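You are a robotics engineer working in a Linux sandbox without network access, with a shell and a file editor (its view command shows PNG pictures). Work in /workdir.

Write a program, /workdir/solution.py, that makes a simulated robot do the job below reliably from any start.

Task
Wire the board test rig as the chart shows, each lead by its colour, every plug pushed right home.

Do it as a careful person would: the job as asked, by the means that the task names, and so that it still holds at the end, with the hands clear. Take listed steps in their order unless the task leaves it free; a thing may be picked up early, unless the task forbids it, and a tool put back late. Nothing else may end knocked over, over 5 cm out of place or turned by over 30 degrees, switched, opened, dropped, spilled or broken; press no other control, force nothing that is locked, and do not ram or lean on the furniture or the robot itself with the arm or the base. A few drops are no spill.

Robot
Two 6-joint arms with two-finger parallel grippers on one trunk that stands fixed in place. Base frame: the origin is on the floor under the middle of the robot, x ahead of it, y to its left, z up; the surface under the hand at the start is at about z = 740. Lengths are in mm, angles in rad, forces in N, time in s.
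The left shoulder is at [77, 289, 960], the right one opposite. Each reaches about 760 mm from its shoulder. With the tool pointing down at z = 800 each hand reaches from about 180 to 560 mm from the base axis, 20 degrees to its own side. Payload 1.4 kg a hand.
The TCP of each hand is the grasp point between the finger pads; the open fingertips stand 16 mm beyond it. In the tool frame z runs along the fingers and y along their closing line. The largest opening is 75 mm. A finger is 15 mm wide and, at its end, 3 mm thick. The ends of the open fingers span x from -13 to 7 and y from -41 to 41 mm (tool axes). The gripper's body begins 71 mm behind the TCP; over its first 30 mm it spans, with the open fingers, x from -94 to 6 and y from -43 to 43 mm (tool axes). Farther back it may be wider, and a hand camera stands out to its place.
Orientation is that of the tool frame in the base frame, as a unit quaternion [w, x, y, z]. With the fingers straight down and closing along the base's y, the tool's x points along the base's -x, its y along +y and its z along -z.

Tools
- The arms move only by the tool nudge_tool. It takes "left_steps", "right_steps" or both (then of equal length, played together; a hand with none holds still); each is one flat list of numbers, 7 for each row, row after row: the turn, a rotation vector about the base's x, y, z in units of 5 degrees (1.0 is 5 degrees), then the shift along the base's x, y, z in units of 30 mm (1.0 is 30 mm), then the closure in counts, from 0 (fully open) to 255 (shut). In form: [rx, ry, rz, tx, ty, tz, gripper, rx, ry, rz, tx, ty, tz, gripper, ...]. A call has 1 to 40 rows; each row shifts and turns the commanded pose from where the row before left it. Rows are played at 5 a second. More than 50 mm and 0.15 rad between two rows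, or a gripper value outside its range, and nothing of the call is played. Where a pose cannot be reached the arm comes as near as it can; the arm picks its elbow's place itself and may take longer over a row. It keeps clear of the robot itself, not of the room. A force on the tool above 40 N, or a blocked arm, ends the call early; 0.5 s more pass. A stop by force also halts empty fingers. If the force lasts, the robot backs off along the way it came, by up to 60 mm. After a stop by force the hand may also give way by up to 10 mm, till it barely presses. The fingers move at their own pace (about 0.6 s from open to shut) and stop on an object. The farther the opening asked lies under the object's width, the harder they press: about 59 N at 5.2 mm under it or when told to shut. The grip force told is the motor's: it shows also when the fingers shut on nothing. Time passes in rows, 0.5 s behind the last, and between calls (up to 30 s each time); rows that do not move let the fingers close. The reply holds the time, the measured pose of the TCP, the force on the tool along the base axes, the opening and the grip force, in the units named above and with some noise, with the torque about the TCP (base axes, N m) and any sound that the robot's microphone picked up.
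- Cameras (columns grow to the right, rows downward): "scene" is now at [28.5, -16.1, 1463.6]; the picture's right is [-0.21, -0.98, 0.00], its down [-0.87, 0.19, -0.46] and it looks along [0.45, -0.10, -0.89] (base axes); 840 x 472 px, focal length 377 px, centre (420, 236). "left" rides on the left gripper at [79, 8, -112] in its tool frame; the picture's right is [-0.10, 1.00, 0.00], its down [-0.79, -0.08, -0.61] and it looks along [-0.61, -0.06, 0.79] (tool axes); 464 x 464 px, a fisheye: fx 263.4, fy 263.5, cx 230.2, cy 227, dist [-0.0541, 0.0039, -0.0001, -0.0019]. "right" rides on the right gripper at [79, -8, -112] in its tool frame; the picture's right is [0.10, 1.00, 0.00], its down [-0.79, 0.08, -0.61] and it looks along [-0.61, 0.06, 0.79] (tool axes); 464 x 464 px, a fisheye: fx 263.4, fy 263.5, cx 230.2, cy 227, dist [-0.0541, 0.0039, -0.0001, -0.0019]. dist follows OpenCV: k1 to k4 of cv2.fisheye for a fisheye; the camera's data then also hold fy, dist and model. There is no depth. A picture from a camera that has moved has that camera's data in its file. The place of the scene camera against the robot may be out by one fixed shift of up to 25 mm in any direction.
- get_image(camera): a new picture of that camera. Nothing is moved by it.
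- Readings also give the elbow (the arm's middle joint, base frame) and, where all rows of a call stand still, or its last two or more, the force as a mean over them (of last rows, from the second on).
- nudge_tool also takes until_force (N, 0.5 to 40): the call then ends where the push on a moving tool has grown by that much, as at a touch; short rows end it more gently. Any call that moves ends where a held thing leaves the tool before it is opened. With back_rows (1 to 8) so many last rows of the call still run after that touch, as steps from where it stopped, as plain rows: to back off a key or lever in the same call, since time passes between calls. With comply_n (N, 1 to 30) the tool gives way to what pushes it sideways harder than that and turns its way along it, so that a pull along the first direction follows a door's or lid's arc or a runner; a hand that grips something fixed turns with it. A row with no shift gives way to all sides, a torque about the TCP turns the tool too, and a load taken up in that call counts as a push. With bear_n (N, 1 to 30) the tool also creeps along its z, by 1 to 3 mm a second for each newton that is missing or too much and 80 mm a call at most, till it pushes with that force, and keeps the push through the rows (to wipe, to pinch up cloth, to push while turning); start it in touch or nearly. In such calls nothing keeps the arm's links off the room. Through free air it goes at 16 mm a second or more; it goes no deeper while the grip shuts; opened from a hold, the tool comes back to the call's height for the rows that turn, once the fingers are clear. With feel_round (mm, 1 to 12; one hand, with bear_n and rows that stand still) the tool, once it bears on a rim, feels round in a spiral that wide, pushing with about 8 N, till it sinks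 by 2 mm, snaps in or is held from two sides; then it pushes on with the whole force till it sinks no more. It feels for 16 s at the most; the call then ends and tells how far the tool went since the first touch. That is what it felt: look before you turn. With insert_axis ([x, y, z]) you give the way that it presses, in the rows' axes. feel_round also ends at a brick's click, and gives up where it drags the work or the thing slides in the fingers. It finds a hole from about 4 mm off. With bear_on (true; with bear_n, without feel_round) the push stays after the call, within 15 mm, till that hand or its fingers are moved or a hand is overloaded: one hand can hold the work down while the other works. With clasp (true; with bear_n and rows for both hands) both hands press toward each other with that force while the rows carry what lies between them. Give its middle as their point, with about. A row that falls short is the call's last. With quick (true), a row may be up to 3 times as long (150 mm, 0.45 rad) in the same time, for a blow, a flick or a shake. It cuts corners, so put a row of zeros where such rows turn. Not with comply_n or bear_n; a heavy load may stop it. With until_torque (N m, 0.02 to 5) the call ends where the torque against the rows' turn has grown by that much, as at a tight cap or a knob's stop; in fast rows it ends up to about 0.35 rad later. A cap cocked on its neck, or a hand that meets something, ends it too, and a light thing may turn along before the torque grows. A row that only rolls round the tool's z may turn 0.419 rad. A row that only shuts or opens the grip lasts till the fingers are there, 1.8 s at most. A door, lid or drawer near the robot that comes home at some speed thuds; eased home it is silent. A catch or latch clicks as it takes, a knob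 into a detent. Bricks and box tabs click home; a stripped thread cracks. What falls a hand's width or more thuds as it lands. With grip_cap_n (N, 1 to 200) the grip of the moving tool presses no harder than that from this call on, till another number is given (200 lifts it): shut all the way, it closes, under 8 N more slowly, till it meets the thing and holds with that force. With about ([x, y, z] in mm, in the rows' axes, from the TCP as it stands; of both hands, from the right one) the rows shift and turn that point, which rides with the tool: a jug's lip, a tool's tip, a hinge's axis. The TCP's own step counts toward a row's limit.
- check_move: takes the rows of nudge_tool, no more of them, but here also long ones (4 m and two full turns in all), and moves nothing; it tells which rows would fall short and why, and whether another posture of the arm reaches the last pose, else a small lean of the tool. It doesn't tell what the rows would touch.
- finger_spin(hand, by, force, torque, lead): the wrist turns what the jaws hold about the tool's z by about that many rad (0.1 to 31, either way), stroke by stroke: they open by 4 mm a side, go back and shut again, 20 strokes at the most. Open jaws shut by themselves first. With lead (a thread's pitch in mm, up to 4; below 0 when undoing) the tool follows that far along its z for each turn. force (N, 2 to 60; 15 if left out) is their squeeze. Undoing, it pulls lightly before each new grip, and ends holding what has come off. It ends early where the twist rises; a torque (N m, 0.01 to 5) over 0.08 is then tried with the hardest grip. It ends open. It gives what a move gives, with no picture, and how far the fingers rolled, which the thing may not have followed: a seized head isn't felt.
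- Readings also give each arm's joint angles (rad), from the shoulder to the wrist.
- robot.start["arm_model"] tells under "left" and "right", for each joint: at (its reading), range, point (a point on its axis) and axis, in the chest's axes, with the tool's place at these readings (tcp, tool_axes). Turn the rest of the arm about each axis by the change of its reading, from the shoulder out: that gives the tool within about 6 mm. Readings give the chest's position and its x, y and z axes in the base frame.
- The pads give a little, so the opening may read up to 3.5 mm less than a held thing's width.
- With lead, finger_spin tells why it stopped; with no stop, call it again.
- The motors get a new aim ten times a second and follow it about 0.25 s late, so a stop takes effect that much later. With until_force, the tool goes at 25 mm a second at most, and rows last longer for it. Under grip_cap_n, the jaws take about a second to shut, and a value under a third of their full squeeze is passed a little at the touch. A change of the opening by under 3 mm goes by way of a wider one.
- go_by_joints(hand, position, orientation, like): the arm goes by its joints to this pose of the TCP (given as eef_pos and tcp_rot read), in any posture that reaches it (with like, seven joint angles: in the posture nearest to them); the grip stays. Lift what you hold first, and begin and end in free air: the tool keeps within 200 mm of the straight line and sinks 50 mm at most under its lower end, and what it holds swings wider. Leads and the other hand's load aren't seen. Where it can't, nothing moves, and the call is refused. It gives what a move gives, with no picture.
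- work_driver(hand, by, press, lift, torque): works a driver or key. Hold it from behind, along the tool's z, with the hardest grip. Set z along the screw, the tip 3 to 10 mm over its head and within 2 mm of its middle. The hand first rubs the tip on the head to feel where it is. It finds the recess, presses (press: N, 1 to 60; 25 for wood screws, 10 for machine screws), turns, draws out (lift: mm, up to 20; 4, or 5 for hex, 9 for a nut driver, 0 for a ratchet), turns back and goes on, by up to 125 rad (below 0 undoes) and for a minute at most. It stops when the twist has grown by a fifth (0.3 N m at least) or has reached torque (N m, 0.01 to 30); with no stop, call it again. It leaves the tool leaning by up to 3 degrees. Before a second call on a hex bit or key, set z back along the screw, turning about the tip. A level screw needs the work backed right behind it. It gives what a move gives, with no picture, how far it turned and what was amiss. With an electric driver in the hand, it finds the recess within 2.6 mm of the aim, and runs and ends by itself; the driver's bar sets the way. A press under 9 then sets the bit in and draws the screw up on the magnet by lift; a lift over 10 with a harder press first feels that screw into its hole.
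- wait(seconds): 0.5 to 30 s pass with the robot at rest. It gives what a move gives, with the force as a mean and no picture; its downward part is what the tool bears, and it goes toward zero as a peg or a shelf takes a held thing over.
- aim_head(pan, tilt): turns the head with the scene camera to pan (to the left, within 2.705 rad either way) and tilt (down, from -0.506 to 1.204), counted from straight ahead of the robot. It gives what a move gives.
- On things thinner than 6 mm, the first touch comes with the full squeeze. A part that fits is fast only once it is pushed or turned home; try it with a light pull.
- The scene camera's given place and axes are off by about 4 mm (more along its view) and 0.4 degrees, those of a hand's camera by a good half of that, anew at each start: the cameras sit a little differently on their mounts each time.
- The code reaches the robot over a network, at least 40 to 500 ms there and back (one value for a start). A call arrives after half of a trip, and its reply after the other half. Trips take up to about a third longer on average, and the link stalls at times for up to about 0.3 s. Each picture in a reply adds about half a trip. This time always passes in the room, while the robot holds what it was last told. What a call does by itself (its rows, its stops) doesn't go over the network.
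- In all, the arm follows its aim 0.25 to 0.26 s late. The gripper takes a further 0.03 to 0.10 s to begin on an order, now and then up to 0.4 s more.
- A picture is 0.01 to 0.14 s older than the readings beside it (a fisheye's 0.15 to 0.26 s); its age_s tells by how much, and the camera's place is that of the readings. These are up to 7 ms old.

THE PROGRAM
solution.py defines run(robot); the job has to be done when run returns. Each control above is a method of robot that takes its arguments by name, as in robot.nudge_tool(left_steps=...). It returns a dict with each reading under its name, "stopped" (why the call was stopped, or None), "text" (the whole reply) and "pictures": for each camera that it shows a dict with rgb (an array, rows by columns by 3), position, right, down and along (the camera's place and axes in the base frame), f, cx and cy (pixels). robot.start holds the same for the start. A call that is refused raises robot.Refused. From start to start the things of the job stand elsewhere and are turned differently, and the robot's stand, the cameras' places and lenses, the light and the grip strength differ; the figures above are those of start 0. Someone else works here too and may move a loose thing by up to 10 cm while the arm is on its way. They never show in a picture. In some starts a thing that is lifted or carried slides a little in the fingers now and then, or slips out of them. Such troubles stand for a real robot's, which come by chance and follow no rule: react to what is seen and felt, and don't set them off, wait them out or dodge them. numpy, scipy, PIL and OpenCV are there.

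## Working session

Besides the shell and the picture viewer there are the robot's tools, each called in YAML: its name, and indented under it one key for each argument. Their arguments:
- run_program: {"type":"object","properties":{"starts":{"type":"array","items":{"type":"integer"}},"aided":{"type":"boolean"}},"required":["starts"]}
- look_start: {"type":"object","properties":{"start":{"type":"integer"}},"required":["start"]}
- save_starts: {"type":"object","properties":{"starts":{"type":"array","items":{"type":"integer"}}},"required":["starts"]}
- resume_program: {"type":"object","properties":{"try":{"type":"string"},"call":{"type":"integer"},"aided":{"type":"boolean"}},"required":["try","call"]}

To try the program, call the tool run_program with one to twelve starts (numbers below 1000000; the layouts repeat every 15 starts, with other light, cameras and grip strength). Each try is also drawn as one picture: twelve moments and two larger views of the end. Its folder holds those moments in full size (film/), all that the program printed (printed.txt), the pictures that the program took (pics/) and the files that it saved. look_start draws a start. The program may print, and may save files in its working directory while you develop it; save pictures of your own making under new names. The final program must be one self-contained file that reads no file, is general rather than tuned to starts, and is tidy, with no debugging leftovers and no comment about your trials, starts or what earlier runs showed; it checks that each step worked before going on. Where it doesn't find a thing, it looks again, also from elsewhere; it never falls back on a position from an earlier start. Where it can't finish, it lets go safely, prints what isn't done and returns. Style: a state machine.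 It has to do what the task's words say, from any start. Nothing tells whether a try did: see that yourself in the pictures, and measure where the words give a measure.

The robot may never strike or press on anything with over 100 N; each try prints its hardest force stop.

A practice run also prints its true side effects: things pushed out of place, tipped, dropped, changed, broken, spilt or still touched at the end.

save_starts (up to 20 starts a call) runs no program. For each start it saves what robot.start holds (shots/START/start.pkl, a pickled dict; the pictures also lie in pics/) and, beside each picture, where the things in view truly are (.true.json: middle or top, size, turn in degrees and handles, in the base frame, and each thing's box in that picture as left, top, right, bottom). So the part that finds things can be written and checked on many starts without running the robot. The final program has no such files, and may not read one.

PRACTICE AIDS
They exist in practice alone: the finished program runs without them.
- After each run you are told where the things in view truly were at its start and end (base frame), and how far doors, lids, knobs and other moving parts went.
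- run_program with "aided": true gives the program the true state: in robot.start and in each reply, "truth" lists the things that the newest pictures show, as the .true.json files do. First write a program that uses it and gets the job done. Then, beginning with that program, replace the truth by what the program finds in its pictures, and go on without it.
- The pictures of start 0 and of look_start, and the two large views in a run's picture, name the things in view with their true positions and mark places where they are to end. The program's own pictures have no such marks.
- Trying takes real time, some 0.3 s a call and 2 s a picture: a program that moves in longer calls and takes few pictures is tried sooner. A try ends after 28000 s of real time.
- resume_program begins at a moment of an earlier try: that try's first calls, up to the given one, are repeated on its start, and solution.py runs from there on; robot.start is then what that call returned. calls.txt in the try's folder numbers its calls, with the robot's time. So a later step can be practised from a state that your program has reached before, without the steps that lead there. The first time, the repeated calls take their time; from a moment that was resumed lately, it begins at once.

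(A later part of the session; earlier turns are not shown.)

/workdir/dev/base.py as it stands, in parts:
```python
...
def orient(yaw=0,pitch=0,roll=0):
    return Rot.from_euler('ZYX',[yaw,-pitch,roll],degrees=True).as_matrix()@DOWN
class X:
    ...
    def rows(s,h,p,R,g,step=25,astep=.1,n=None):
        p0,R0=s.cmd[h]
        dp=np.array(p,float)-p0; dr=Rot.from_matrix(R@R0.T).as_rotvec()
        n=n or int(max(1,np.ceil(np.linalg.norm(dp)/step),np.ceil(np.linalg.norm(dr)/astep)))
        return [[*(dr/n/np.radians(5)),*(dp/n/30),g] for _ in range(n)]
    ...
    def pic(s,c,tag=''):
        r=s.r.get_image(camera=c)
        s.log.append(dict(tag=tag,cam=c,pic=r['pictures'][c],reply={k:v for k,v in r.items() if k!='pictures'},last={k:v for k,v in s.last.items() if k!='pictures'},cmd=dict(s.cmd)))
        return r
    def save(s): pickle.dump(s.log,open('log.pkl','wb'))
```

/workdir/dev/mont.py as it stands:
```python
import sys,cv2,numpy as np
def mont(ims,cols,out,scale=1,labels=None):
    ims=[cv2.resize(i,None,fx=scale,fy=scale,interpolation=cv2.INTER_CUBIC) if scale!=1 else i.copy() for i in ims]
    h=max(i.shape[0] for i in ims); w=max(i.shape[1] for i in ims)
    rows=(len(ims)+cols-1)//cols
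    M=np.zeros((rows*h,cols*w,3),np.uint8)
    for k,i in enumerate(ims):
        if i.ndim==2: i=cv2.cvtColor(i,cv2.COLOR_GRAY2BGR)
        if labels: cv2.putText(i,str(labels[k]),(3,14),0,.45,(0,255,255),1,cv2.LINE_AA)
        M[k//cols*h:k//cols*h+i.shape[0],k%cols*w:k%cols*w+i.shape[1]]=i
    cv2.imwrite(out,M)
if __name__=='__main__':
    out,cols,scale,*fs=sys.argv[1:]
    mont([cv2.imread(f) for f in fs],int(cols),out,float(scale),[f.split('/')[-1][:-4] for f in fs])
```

View /workdir/runs/003_start0/film.png

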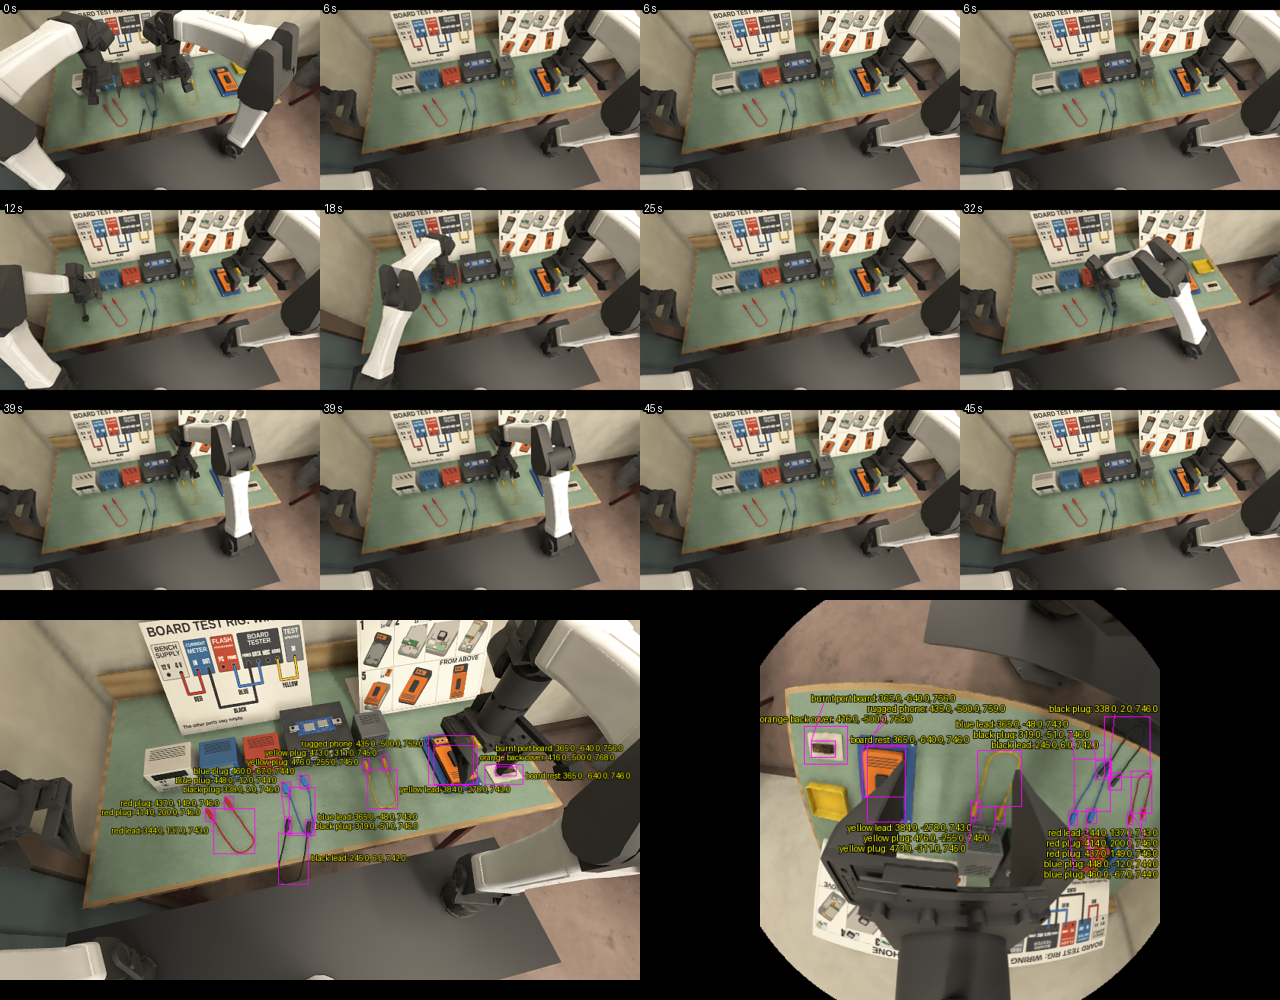

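```bash
cd /workdir; python3 - <<'EOF'
import sys; sys.path.insert(0,'dev')
from mont import *
import glob
fs=sorted(glob.glob('runs/003_start0/pics/0*_[lr]*.png'))[2:]
mont([cv2.imread(f)[::-1,::-1] for f in fs],4,'v/a.png',1,[f[-13:] for f in fs])
im=cv2.imread('runs/003_start0/pics/004_scene.png')
cv2.imwrite('v/b.png',cv2.resize(im[0:360,150:620],None,fx=3,fy=3,interpolation=cv2.INTER_CUBIC))
EOF
```

```text
(no output)
```

View /workdir/v/a.png

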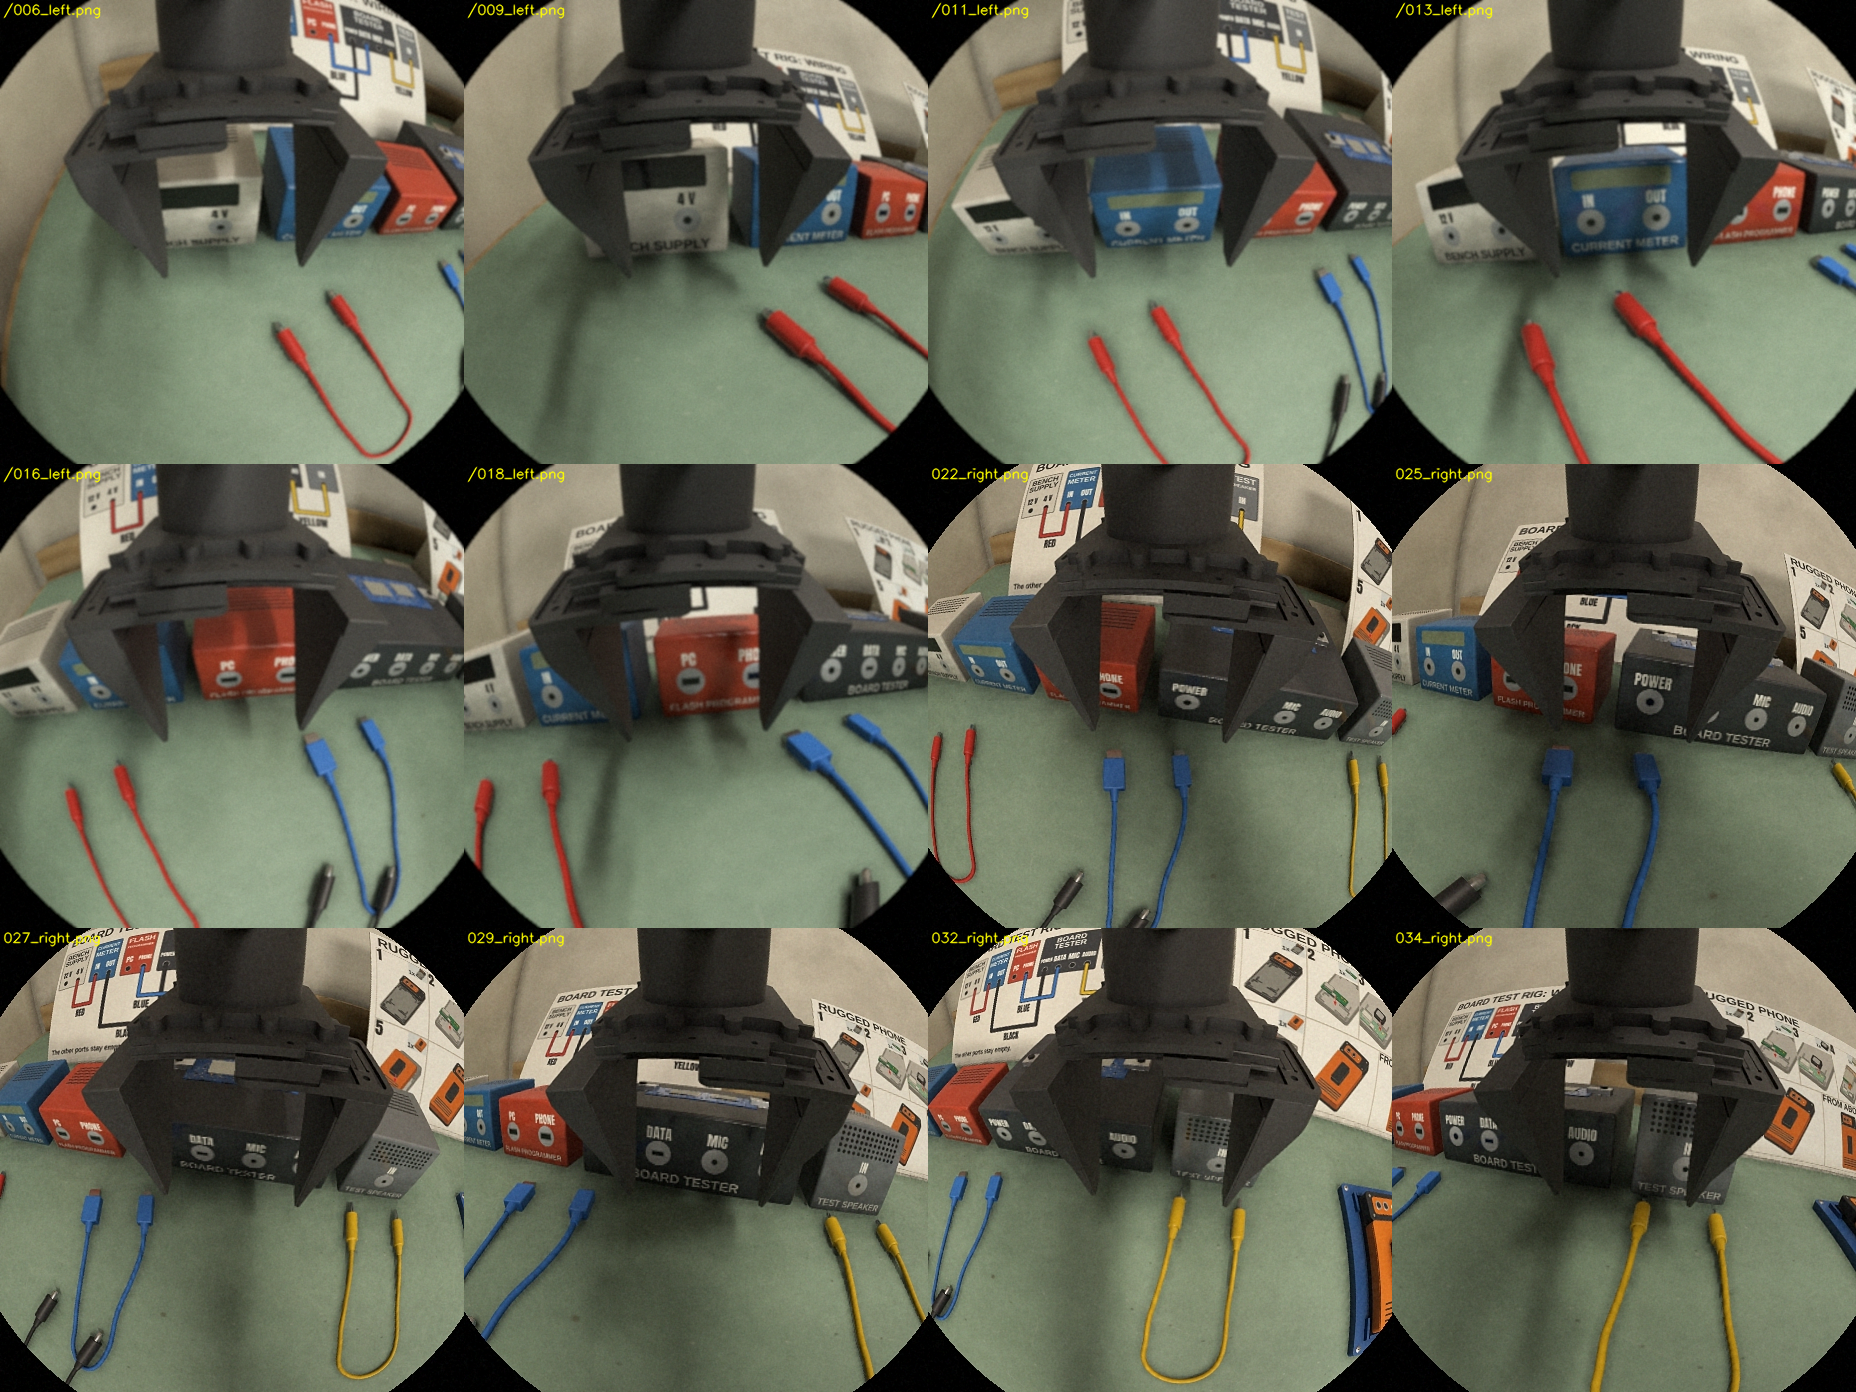

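View /workdir/v/b.png

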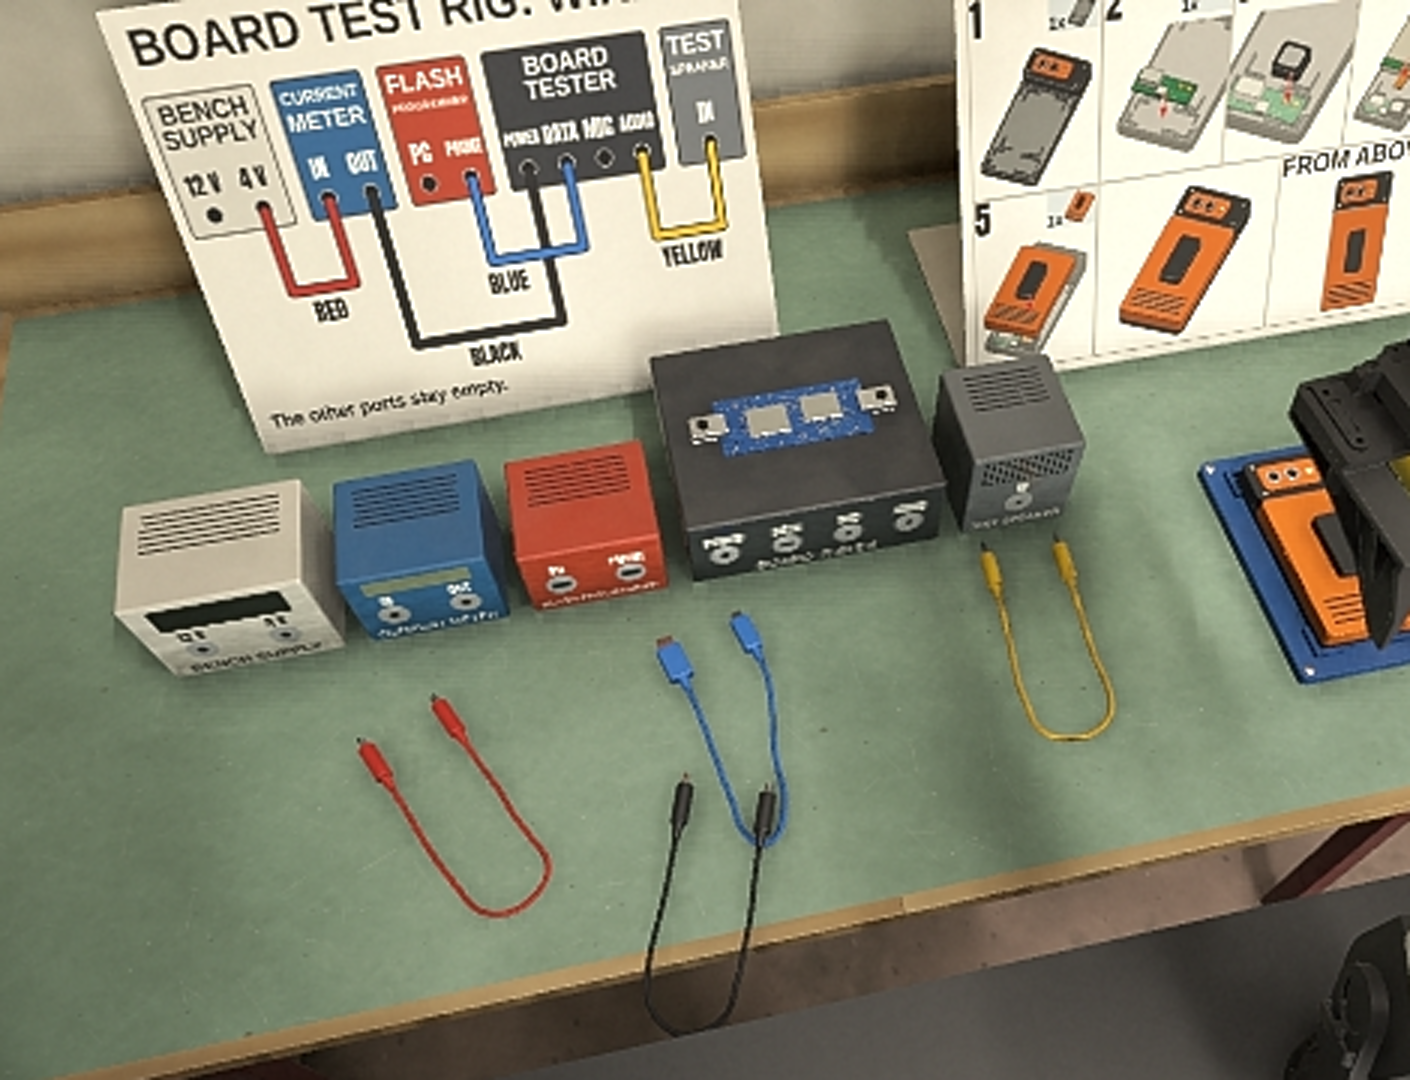

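```bash
cd /workdir; cat dev/base.py > solution.py; cat >> solution.py <<'EOF'
def run(robot):
    x=X(robot)
    L=x.rows('left',[200,400,1000],orient(),0,n=12); R=x.rows('right',[200,-400,1000],orient(),0,n=12)
    x.last=robot.nudge_tool(left_steps=[float(v) for r in L for v in r],right_steps=[float(v) for r in R for v in r])
    r=x.pic('scene')
    x.save()
EOF
```

```text
(no output)
```

run_program:
  starts: [1,2,3,4,5,6,7,8,9,10,11,12]
  aided: true

```text
start 1: the program ran to its end; ended at 4 s after 2 calls; force stops 0; side effects: none; picture: runs/004_start1/film.png
truly, at the start (base frame, mm): red lead middle [295.0, 143.0, 743.0]; red plug middle [389.0, 145.0, 746.0], turned -106.0 degrees; red plug middle [373.0, 91.0, 746.0], turned -106.0 degrees; black lead middle [324.0, -20.0, 743.0]; black plug middle [404.0, 28.0, 746.0], turned -76.0 degrees; black plug middle [418.0, -26.0, 746.0], turned -76.0 degrees; blue lead middle [325.0, -112.0, 742.0]; blue plug middle [417.0, -94.0, 744.0], turned -97.0 degrees; blue plug middle [409.0, -149.0, 744.0], turned -97.0 degrees; yellow lead middle [355.0, -274.0, 743.0]; yellow plug middle [447.0, -248.0, 745.0], turned -91.0 degrees; yellow plug middle [446.0, -304.0, 745.0], turned -91.0 degrees
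truly, at the end (base frame, mm): red lead middle [295.0, 143.0, 743.0]; red plug middle [389.0, 145.0, 746.0], turned -106.0 degrees; red plug middle [373.0, 91.0, 746.0], turned -106.0 degrees; black lead middle [324.0, -20.0, 743.0]; black plug middle [404.0, 28.0, 746.0], turned -76.0 degrees; black plug middle [418.0, -26.0, 746.0], turned -76.0 degrees; blue lead middle [325.0, -112.0, 742.0]; blue plug middle [417.0, -94.0, 744.0], turned -97.0 degrees; blue plug middle [409.0, -149.0, 744.0], turned -97.0 degrees; yellow lead middle [355.0, -274.0, 743.0]; yellow plug middle [447.0, -248.0, 745.0], turned -91.0 degrees; yellow plug middle [446.0, -304.0, 745.0], turned -91.0 degrees; orange back cover middle [416.0, -550.0, 768.0], turned -90.0 degrees; rugged phone middle [435.0, -550.0, 759.0], turned -90.0 degrees; burnt port board middle [365.0, -690.0, 756.0], turned -90.0 degrees; board rest middle [365.0, -690.0, 746.0], turned -90.0 degrees

start 2: the program ran to its end; ended at 3 s after 2 calls; force stops 0; side effects: none; picture: runs/004_start2/film.png
truly, at the start (base frame, mm): red lead middle [314.0, 102.0, 743.0]; red plug middle [405.0, 121.0, 746.0], turned -96.0 degrees; red plug middle [400.0, 66.0, 746.0], turned -96.0 degrees; black lead middle [314.0, -30.0, 743.0]; black plug middle [392.0, 21.0, 746.0], turned -73.0 degrees; black plug middle [408.0, -32.0, 746.0], turned -73.0 degrees; blue lead middle [379.0, -148.0, 742.0]; blue plug middle [468.0, -120.0, 744.0], turned -90.0 degrees; blue plug middle [466.0, -176.0, 744.0], turned -90.0 degrees; yellow lead middle [317.0, -294.0, 743.0]; yellow plug middle [394.0, -237.0, 745.0], turned -71.0 degrees; yellow plug middle [412.0, -290.0, 745.0], turned -71.0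 degrees
truly, at the end (base frame, mm): red lead middle [314.0, 102.0, 743.0]; red plug middle [405.0, 121.0, 746.0], turned -96.0 degrees; red plug middle [400.0, 66.0, 746.0], turned -96.0 degrees; black lead middle [314.0, -30.0, 743.0]; black plug middle [392.0, 21.0, 746.0], turned -73.0 degrees; black plug middle [408.0, -32.0, 746.0], turned -73.0 degrees; blue lead middle [379.0, -148.0, 742.0]; blue plug middle [468.0, -120.0, 744.0], turned -90.0 degrees; blue plug middle [466.0, -176.0, 744.0], turned -90.0 degrees; yellow lead middle [317.0, -294.0, 743.0]; yellow plug middle [394.0, -237.0, 745.0], turned -71.0 degrees; yellow plug middle [412.0, -290.0, 745.0], turned -71.0 degrees; orange back cover middle [416.0, -550.0, 768.0], turned -90.0 degrees; rugged phone middle [435.0, -550.0, 759.0], turned -90.0 degrees; burnt port board middle [365.0, -690.0, 756.0], turned -90.0 degrees; board rest middle [365.0, -690.0, 746.0], turned -90.0 degrees

start 3: the program ran to its end; ended at 4 s after 2 calls; force stops 0; side effects: none; picture: runs/004_start3/film.png
truly, at the start (base frame, mm): red lead middle [289.0, 172.0, 743.0]; red plug middle [382.0, 205.0, 746.0], turned -82.0 degrees; red plug middle [373.0, 148.0, 746.0], turned -88.0 degrees; black lead middle [317.0, 117.0, 744.0]; black plug middle [403.0, 84.0, 746.0], turned -127.0 degrees; black plug middle [374.0, 43.0, 746.0], turned -127.0 degrees; blue lead middle [285.0, -135.0, 742.0]; blue plug middle [359.0, -90.0, 744.0], turned -81.0 degrees; blue plug middle [382.0, -139.0, 744.0], turned -81.0 degrees; yellow lead middle [271.0, -183.0, 745.0]; yellow plug middle [363.0, -199.0, 746.0], turned -115.0 degrees; yellow plug middle [346.0, -241.0, 745.0], turned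 -113.0 degrees; orange back cover middle [366.0, -500.0, 768.0], turned -90.0 degrees; rugged phone middle [385.0, -500.0, 759.0], turned -90.0 degrees
truly, at the end (base frame, mm): red lead middle [289.0, 172.0, 743.0]; red plug middle [382.0, 205.0, 746.0], turned -82.0 degrees; red plug middle [373.0, 148.0, 746.0], turned -88.0 degrees; black lead middle [317.0, 117.0, 744.0]; black plug middle [403.0, 84.0, 746.0], turned -127.0 degrees; black plug middle [374.0, 43.0, 746.0], turned -127.0 degrees; blue lead middle [285.0, -135.0, 742.0]; blue plug middle [359.0, -90.0, 744.0], turned -81.0 degrees; blue plug middle [382.0, -139.0, 744.0], turned -81.0 degrees; yellow lead middle [271.0, -183.0, 745.0]; yellow plug middle [363.0, -199.0, 746.0], turned -115.0 degrees; yellow plug middle [346.0, -241.0, 745.0], turned -113.0 degrees; orange back cover middle [366.0, -500.0, 768.0], turned -90.0 degrees; rugged phone middle [385.0, -500.0, 759.0], turned -90.0 degrees; burnt port board middle [315.0, -640.0, 756.0], turned -90.0 degrees; board rest middle [315.0, -640.0, 746.0], turned -90.0 degrees

start 4: the program ran to its end; ended at 3 s after 2 calls; force stops 0; side effects: none; picture: runs/004_start4/film.png
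truly, at the start (base frame, mm): red lead middle [238.0, 123.0, 743.0]; red plug middle [332.0, 126.0, 746.0], turned -106.0 degrees; red plug middle [317.0, 72.0, 746.0], turned -106.0 degrees; black lead middle [313.0, 18.0, 743.0]; black plug middle [401.0, 48.0, 746.0], turned -88.0 degrees; black plug middle [403.0, -8.0, 746.0], turned -88.0 degrees; blue lead middle [250.0, -99.0, 742.0]; blue plug middle [342.0, -81.0, 744.0], turned -97.0 degrees; blue plug middle [334.0, -136.0, 744.0], turned -97.0 degrees; yellow lead middle [305.0, -170.0, 743.0]; yellow plug middle [400.0, -166.0, 745.0], turned -105.0 degrees; yellow plug middle [386.0, -220.0, 745.0], turned -105.0 degrees; orange back cover middle [366.0, -550.0, 768.0], turned -90.0 degrees; rugged phone middle [385.0, -550.0, 759.0], turned -90.0 degrees
truly, at the end (base frame, mm): red lead middle [238.0, 123.0, 743.0]; red plug middle [332.0, 126.0, 746.0], turned -106.0 degrees; red plug middle [317.0, 72.0, 746.0], turned -106.0 degrees; black lead middle [313.0, 18.0, 743.0]; black plug middle [401.0, 48.0, 746.0], turned -88.0 degrees; black plug middle [403.0, -8.0, 746.0], turned -88.0 degrees; blue lead middle [250.0, -99.0, 742.0]; blue plug middle [342.0, -81.0, 744.0], turned -97.0 degrees; blue plug middle [334.0, -136.0, 744.0], turned -97.0 degrees; yellow lead middle [305.0, -170.0, 743.0]; yellow plug middle [400.0, -166.0, 745.0], turned -105.0 degrees; yellow plug middle [386.0, -220.0, 745.0], turned -105.0 degrees; orange back cover middle [366.0, -550.0, 768.0], turned -90.0 degrees; rugged phone middle [385.0, -550.0, 759.0], turned -90.0 degrees; burnt port board middle [315.0, -690.0, 756.0], turned -90.0 degrees; board rest middle [315.0, -690.0, 746.0], turned -90.0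 degrees

start 5: the program ran to its end; ended at 3 s after 2 calls; force stops 0; side effects: none; picture: runs/004_start5/film.png
truly, at the start (base frame, mm): red lead middle [307.0, 138.0, 743.0]; red plug middle [399.0, 155.0, 746.0], turned -97.0 degrees; red plug middle [392.0, 100.0, 746.0], turned -97.0 degrees; black lead middle [310.0, 36.0, 743.0]; black plug middle [403.0, 41.0, 746.0], turned -104.0 degrees; black plug middle [389.0, -14.0, 746.0], turned -104.0 degrees; blue lead middle [315.0, -69.0, 742.0]; blue plug middle [405.0, -92.0, 744.0], turned -122.0 degrees; blue plug middle [375.0, -139.0, 744.0], turned -122.0 degrees; yellow lead middle [360.0, -222.0, 743.0]; yellow plug middle [450.0, -189.0, 745.0], turned -87.0 degrees; yellow plug middle [453.0, -245.0, 745.0], turned -87.0 degrees; orange back cover middle [416.0, -550.0, 768.0], turned -90.0 degrees; rugged phone middle [435.0, -550.0, 759.0], turned -90.0 degrees
truly, at the end (base frame, mm): red lead middle [307.0, 138.0, 743.0]; red plug middle [399.0, 155.0, 746.0], turned -97.0 degrees; red plug middle [392.0, 100.0, 746.0], turned -97.0 degrees; black lead middle [310.0, 36.0, 743.0]; black plug middle [403.0, 41.0, 746.0], turned -104.0 degrees; black plug middle [389.0, -14.0, 746.0], turned -104.0 degrees; blue lead middle [315.0, -69.0, 742.0]; blue plug middle [405.0, -92.0, 744.0], turned -122.0 degrees; blue plug middle [375.0, -139.0, 744.0], turned -122.0 degrees; yellow lead middle [360.0, -222.0, 743.0]; yellow plug middle [450.0, -189.0, 745.0], turned -87.0 degrees; yellow plug middle [453.0, -245.0, 745.0], turned -87.0 degrees; orange back cover middle [416.0, -550.0, 768.0], turned -90.0 degrees; rugged phone middle [435.0, -550.0, 759.0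], turned -90.0 degrees; burnt port board middle [365.0, -690.0, 756.0], turned -90.0 degrees; board rest middle [365.0, -690.0, 746.0], turned -90.0 degrees

start 6: the program ran to its end; ended at 3 s after 2 calls; force stops 0; side effects: none; picture: runs/004_start6/film.png
truly, at the start (base frame, mm): red lead middle [284.0, 252.0, 743.0]; red plug middle [375.0, 228.0, 746.0], turned -122.0 degrees; red plug middle [345.0, 181.0, 746.0], turned -122.0 degrees; black lead middle [313.0, 108.0, 743.0]; black plug middle [405.0, 127.0, 746.0], turned -96.0 degrees; black plug middle [399.0, 71.0, 746.0], turned -96.0 degrees; blue lead middle [373.0, 35.0, 742.0]; blue plug middle [463.0, 59.0, 744.0], turned -92.0 degrees; blue plug middle [460.0, 3.0, 744.0], turned -92.0 degrees; yellow lead middle [340.0, -71.0, 743.0]; yellow plug middle [436.0, -67.0, 745.0], turned -105.0 degrees; yellow plug middle [421.0, -121.0, 745.0], turned -105.0 degrees; orange back cover middle [416.0, -450.0, 768.0], turned -90.0 degrees; rugged phone middle [435.0, -450.0, 759.0], turned -90.0 degrees
truly, at the end (base frame, mm): red lead middle [284.0, 252.0, 743.0]; red plug middle [375.0, 228.0, 746.0], turned -122.0 degrees; red plug middle [345.0, 181.0, 746.0], turned -122.0 degrees; black lead middle [313.0, 108.0, 743.0]; black plug middle [405.0, 127.0, 746.0], turned -96.0 degrees; black plug middle [399.0, 71.0, 746.0], turned -96.0 degrees; blue lead middle [373.0, 35.0, 742.0]; blue plug middle [463.0, 59.0, 744.0], turned -92.0 degrees; blue plug middle [460.0, 3.0, 744.0], turned -92.0 degrees; yellow lead middle [340.0, -71.0, 743.0]; yellow plug middle [436.0, -67.0, 745.0], turned -105.0 degrees; yellow plug middle [421.0, -121.0, 745.0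], turned -105.0 degrees; orange back cover middle [416.0, -450.0, 768.0], turned -90.0 degrees; burnt port board middle [365.0, -590.0, 756.0], turned -90.0 degrees; rugged phone middle [435.0, -450.0, 759.0], turned -90.0 degrees; board rest middle [365.0, -590.0, 746.0], turned -90.0 degrees

start 7: the program ran to its end; ended at 4 s after 2 calls; force stops 0; side effects: none; picture: runs/004_start7/film.png
truly, at the start (base frame, mm): red lead middle [275.0, 345.0, 743.0]; red plug middle [297.0, 436.0, 746.0], turned -31.0 degrees; red plug middle [345.0, 407.0, 746.0], turned -31.0 degrees; black lead middle [290.0, 204.0, 743.0]; black plug middle [328.0, 290.0, 746.0], turned -41.0 degrees; black plug middle [370.0, 253.0, 746.0], turned -41.0 degrees; blue lead middle [429.0, 136.0, 742.0]; blue plug middle [450.0, 227.0, 744.0], turned -30.0 degrees; blue plug middle [498.0, 198.0, 744.0], turned -30.0 degrees; yellow lead middle [599.0, 30.0, 743.0]; yellow plug middle [623.0, 122.0, 745.0], turned -32.0 degrees; yellow plug middle [670.0, 93.0, 745.0], turned -32.0 degrees
truly, at the end (base frame, mm): red lead middle [275.0, 345.0, 743.0]; red plug middle [297.0, 436.0, 746.0], turned -31.0 degrees; red plug middle [345.0, 407.0, 746.0], turned -31.0 degrees; black lead middle [290.0, 204.0, 743.0]; black plug middle [328.0, 290.0, 746.0], turned -41.0 degrees; black plug middle [370.0, 253.0, 746.0], turned -41.0 degrees; blue lead middle [429.0, 136.0, 742.0]; blue plug middle [450.0, 227.0, 744.0], turned -30.0 degrees; blue plug middle [498.0, 198.0, 744.0], turned -30.0 degrees; yellow lead middle [599.0, 30.0, 743.0]; yellow plug middle [623.0, 122.0, 745.0], turned -32.0 degrees; yellow plug middle [670.0, 93.0, 745.0],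 turned -32.0 degrees

start 8: the program ran to its end; ended at 4 s after 2 calls; force stops 0; side effects: none; picture: runs/004_start8/film.png
truly, at the start (base frame, mm): red lead middle [259.0, 142.0, 743.0]; red plug middle [335.0, 198.0, 746.0], turned -71.0 degrees; red plug middle [352.0, 145.0, 746.0], turned -71.0 degrees; black lead middle [223.0, 27.0, 743.0]; black plug middle [310.0, 56.0, 746.0], turned -90.0 degrees; black plug middle [315.0, -7.0, 746.0], turned -95.0 degrees; blue lead middle [335.0, -18.0, 742.0]; blue plug middle [422.0, 15.0, 744.0], turned -88.0 degrees; blue plug middle [425.0, -41.0, 744.0], turned -87.0 degrees; yellow lead middle [305.0, -229.0, 743.0]; yellow plug middle [392.0, -190.0, 745.0], turned -83.0 degrees; yellow plug middle [399.0, -246.0, 745.0], turned -83.0 degrees; orange back cover middle [366.0, -500.0, 768.0], turned -90.0 degrees; rugged phone middle [385.0, -500.0, 759.0], turned -90.0 degrees
truly, at the end (base frame, mm): red lead middle [259.0, 142.0, 743.0]; red plug middle [335.0, 198.0, 746.0], turned -71.0 degrees; red plug middle [352.0, 145.0, 746.0], turned -71.0 degrees; black lead middle [223.0, 27.0, 743.0]; black plug middle [310.0, 56.0, 746.0], turned -90.0 degrees; black plug middle [315.0, -7.0, 746.0], turned -95.0 degrees; blue lead middle [335.0, -18.0, 742.0]; blue plug middle [422.0, 15.0, 744.0], turned -88.0 degrees; blue plug middle [425.0, -41.0, 744.0], turned -87.0 degrees; yellow lead middle [305.0, -229.0, 743.0]; yellow plug middle [392.0, -190.0, 745.0], turned -83.0 degrees; yellow plug middle [399.0, -246.0, 745.0], turned -83.0 degrees; orange back cover middle [366.0, -500.0, 768.0], turned -90.0 degrees; rugged phone middle [385.0, -500.0, 759.0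], turned -90.0 degrees; burnt port board middle [315.0, -640.0, 756.0], turned -90.0 degrees; board rest middle [315.0, -640.0, 746.0], turned -90.0 degrees

start 9: the program ran to its end; ended at 3 s after 2 calls; force stops 0; side effects: none; picture: runs/004_start9/film.png
truly, at the start (base frame, mm): red lead middle [388.0, 78.0, 743.0]; red plug middle [449.0, 142.0, 746.0], turned -53.0 degrees; red plug middle [483.0, 97.0, 746.0], turned -53.0 degrees; black lead middle [288.0, 22.0, 743.0]; black plug middle [381.0, 32.0, 746.0], turned -101.0 degrees; black plug middle [371.0, -23.0, 746.0], turned -100.0 degrees; blue lead middle [363.0, -129.0, 742.0]; blue plug middle [439.0, -75.0, 744.0], turned -72.0 degrees; blue plug middle [455.0, -128.0, 744.0], turned -72.0 degrees; yellow lead middle [310.0, -269.0, 743.0]; yellow plug middle [402.0, -242.0, 745.0], turned -91.0 degrees; yellow plug middle [401.0, -298.0, 745.0], turned -91.0 degrees; orange back cover middle [416.0, -550.0, 768.0], turned -90.0 degrees; rugged phone middle [435.0, -550.0, 759.0], turned -90.0 degrees
truly, at the end (base frame, mm): red lead middle [388.0, 78.0, 743.0]; red plug middle [449.0, 142.0, 746.0], turned -53.0 degrees; red plug middle [483.0, 97.0, 746.0], turned -53.0 degrees; black lead middle [288.0, 22.0, 743.0]; black plug middle [381.0, 32.0, 746.0], turned -101.0 degrees; black plug middle [371.0, -23.0, 746.0], turned -100.0 degrees; blue lead middle [363.0, -129.0, 742.0]; blue plug middle [439.0, -75.0, 744.0], turned -72.0 degrees; blue plug middle [455.0, -128.0, 744.0], turned -72.0 degrees; yellow lead middle [310.0, -269.0, 743.0]; yellow plug middle [402.0, -242.0, 745.0], turned -91.0 degrees; yellow plug middle [401.0, -298.0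, 745.0], turned -91.0 degrees; orange back cover middle [416.0, -550.0, 768.0], turned -90.0 degrees; rugged phone middle [435.0, -550.0, 759.0], turned -90.0 degrees; burnt port board middle [365.0, -690.0, 756.0], turned -90.0 degrees; board rest middle [365.0, -690.0, 746.0], turned -90.0 degrees

start 10: the program ran to its end; ended at 3 s after 2 calls; force stops 0; side effects: none; picture: runs/004_start10/film.png
truly, at the start (base frame, mm): red lead middle [242.0, 182.0, 742.0]; red plug middle [332.0, 209.0, 746.0], turned -91.0 degrees; red plug middle [331.0, 154.0, 746.0], turned -91.0 degrees; black lead middle [370.0, 118.0, 743.0]; black plug middle [467.0, 121.0, 746.0], turned -114.0 degrees; black plug middle [445.0, 70.0, 746.0], turned -114.0 degrees; blue lead middle [333.0, 5.0, 742.0]; blue plug middle [424.0, 26.0, 744.0], turned -95.0 degrees; blue plug middle [418.0, -30.0, 744.0], turned -95.0 degrees; yellow lead middle [365.0, -136.0, 743.0]; yellow plug middle [436.0, -72.0, 745.0], turned -65.0 degrees; yellow plug middle [459.0, -123.0, 745.0], turned -65.0 degrees; orange back cover middle [416.0, -450.0, 768.0], turned -90.0 degrees; burnt port board middle [365.0, -590.0, 756.0], turned -90.0 degrees; rugged phone middle [435.0, -450.0, 759.0], turned -90.0 degrees; board rest middle [365.0, -590.0, 746.0], turned -90.0 degrees
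truly, at the end (base frame, mm): red lead middle [242.0, 182.0, 742.0]; red plug middle [332.0, 209.0, 746.0], turned -91.0 degrees; red plug middle [331.0, 154.0, 746.0], turned -91.0 degrees; black lead middle [370.0, 118.0, 743.0]; black plug middle [467.0, 121.0, 746.0], turned -114.0 degrees; black plug middle [445.0, 70.0, 746.0], turned -114.0 degrees; blue lead middle [333.0, 5.0, 742.0]; blue plug middle [424.0, 26.0, 744.0], turned -95.0 degrees; blue plug middle [418.0, -30.0, 744.0], turned -95.0 degrees; yellow lead middle [365.0, -136.0, 743.0]; yellow plug middle [436.0, -72.0, 745.0], turned -65.0 degrees; yellow plug middle [459.0, -123.0, 745.0], turned -65.0 degrees; orange back cover middle [416.0, -450.0, 768.0], turned -90.0 degrees; burnt port board middle [365.0, -590.0, 756.0], turned -90.0 degrees; rugged phone middle [435.0, -450.0, 759.0], turned -90.0 degrees; board rest middle [365.0, -590.0, 746.0], turned -90.0 degrees

start 11: the program ran to its end; ended at 3 s after 2 calls; force stops 0; side effects: none; picture: runs/004_start11/film.png
truly, at the start (base frame, mm): red lead middle [360.0, 196.0, 743.0]; red plug middle [452.0, 214.0, 746.0], turned -96.0 degrees; red plug middle [446.0, 159.0, 746.0], turned -96.0 degrees; black lead middle [361.0, 86.0, 743.0]; black plug middle [450.0, 115.0, 746.0], turned -89.0 degrees; black plug middle [451.0, 59.0, 746.0], turned -89.0 degrees; blue lead middle [370.0, -8.0, 742.0]; blue plug middle [462.0, 12.0, 744.0], turned -95.0 degrees; blue plug middle [455.0, -44.0, 744.0], turned -95.0 degrees; yellow lead middle [301.0, -110.0, 743.0]; yellow plug middle [383.0, -63.0, 745.0], turned -77.0 degrees; yellow plug middle [396.0, -117.0, 745.0], turned -77.0 degrees
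truly, at the end (base frame, mm): red lead middle [360.0, 196.0, 743.0]; red plug middle [452.0, 214.0, 746.0], turned -96.0 degrees; red plug middle [446.0, 159.0, 746.0], turned -96.0 degrees; black lead middle [361.0, 86.0, 743.0]; black plug middle [450.0, 115.0, 746.0], turned -89.0 degrees; black plug middle [451.0, 59.0, 746.0], turned -89.0 degrees; blue lead middle [370.0, -8.0, 742.0]; blue plug middle [462.0, 12.0, 744.0], turned -95.0 degrees; blue plug middle [455.0, -44.0, 744.0], turned -95.0 degrees; yellow lead middle [301.0, -110.0, 743.0]; yellow plug middle [383.0, -63.0, 745.0], turned -77.0 degrees; yellow plug middle [396.0, -117.0, 745.0], turned -77.0 degrees; orange back cover middle [416.0, -450.0, 768.0], turned -90.0 degrees; burnt port board middle [365.0, -590.0, 756.0], turned -90.0 degrees; rugged phone middle [435.0, -450.0, 759.0], turned -90.0 degrees; board rest middle [365.0, -590.0, 746.0], turned -90.0 degrees

start 12: the program ran to its end; ended at 3 s after 2 calls; force stops 0; side effects: none; picture: runs/004_start12/film.png
truly, at the start (base frame, mm): red lead middle [342.0, 159.0, 743.0]; red plug middle [435.0, 173.0, 746.0], turned -99.0 degrees; red plug middle [426.0, 118.0, 746.0], turned -99.0 degrees; black lead middle [275.0, 36.0, 743.0]; black plug middle [363.0, 69.0, 746.0], turned -87.0 degrees; black plug middle [365.0, 12.0, 746.0], turned -88.0 degrees; blue lead middle [380.0, 47.0, 742.0]; blue plug middle [472.0, 64.0, 744.0], turned -98.0 degrees; blue plug middle [463.0, 8.0, 744.0], turned -98.0 degrees; yellow lead middle [366.0, -133.0, 743.0]; yellow plug middle [459.0, -114.0, 745.0], turned -95.0 degrees; yellow plug middle [454.0, -169.0, 745.0], turned -95.0 degrees
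truly, at the end (base frame, mm): red lead middle [342.0, 159.0, 743.0]; red plug middle [435.0, 173.0, 746.0], turned -99.0 degrees; red plug middle [426.0, 118.0, 746.0], turned -99.0 degrees; black lead middle [275.0, 36.0, 743.0]; black plug middle [363.0, 69.0, 746.0], turned -87.0 degrees; black plug middle [365.0, 12.0, 746.0], turned -88.0 degrees; blue lead middle [380.0, 47.0, 742.0]; blue plug middle [472.0, 64.0, 744.0], turned -98.0 degrees; blue plug middle [463.0, 8.0, 744.0], turned -98.0 degrees; yellow lead middle [366.0, -133.0, 743.0]; yellow plug middle [459.0, -114.0, 745.0], turned -95.0 degrees; yellow plug middle [454.0, -169.0, 745.0], turned -95.0 degrees; orange back cover middle [416.0, -500.0, 768.0], turned -90.0 degrees; rugged phone middle [435.0, -500.0, 759.0], turned -90.0 degrees; burnt port board middle [365.0, -640.0, 756.0], turned -90.0 degrees; board rest middle [365.0, -640.0, 746.0], turned -90.0 degrees
```

```bash
cd /workdir; ls runs
```

```text
002_start1
003_start0
004_start1
004_start10
004_start11
004_start12
004_start2
004_start3
004_start4
004_start5
004_start6
004_start7
004_start8
004_start9
```

```bash
cd /workdir; python3 - <<'EOF'
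import sys; sys.path.insert(0,'dev')
from mont import *
import pickle
ims=[]
for s in range(1,13):
    p=pickle.load(open(f'runs/004_start{s}/log.pkl','rb'))[0]['pic']
    gx,gy=np.meshgrid(np.arange(-330,400,1.25),np.arange(800,200,-1.25))
    P=np.stack([gy,-gx+50,gx*0+740],-1)
    if s==7:
        a=np.radians(50); P=P@np.array([[np.cos(a),np.sin(a),0],[-np.sin(a),np.cos(a),0],[0,0,1]])
    d=P-p['position']; z=d@p['along']
    u=p['cx']+p['f']*(d@p['right'])/z; v=p['cy']+p['f']*(d@p['down'])/z
    ims.append(cv2.remap(p['rgb'][...,::-1],u.astype('f4'),v.astype('f4'),cv2.INTER_CUBIC))
mont(ims,3,'v/a.png',1,range(1,13))
EOF
```

```text
(no output)
```

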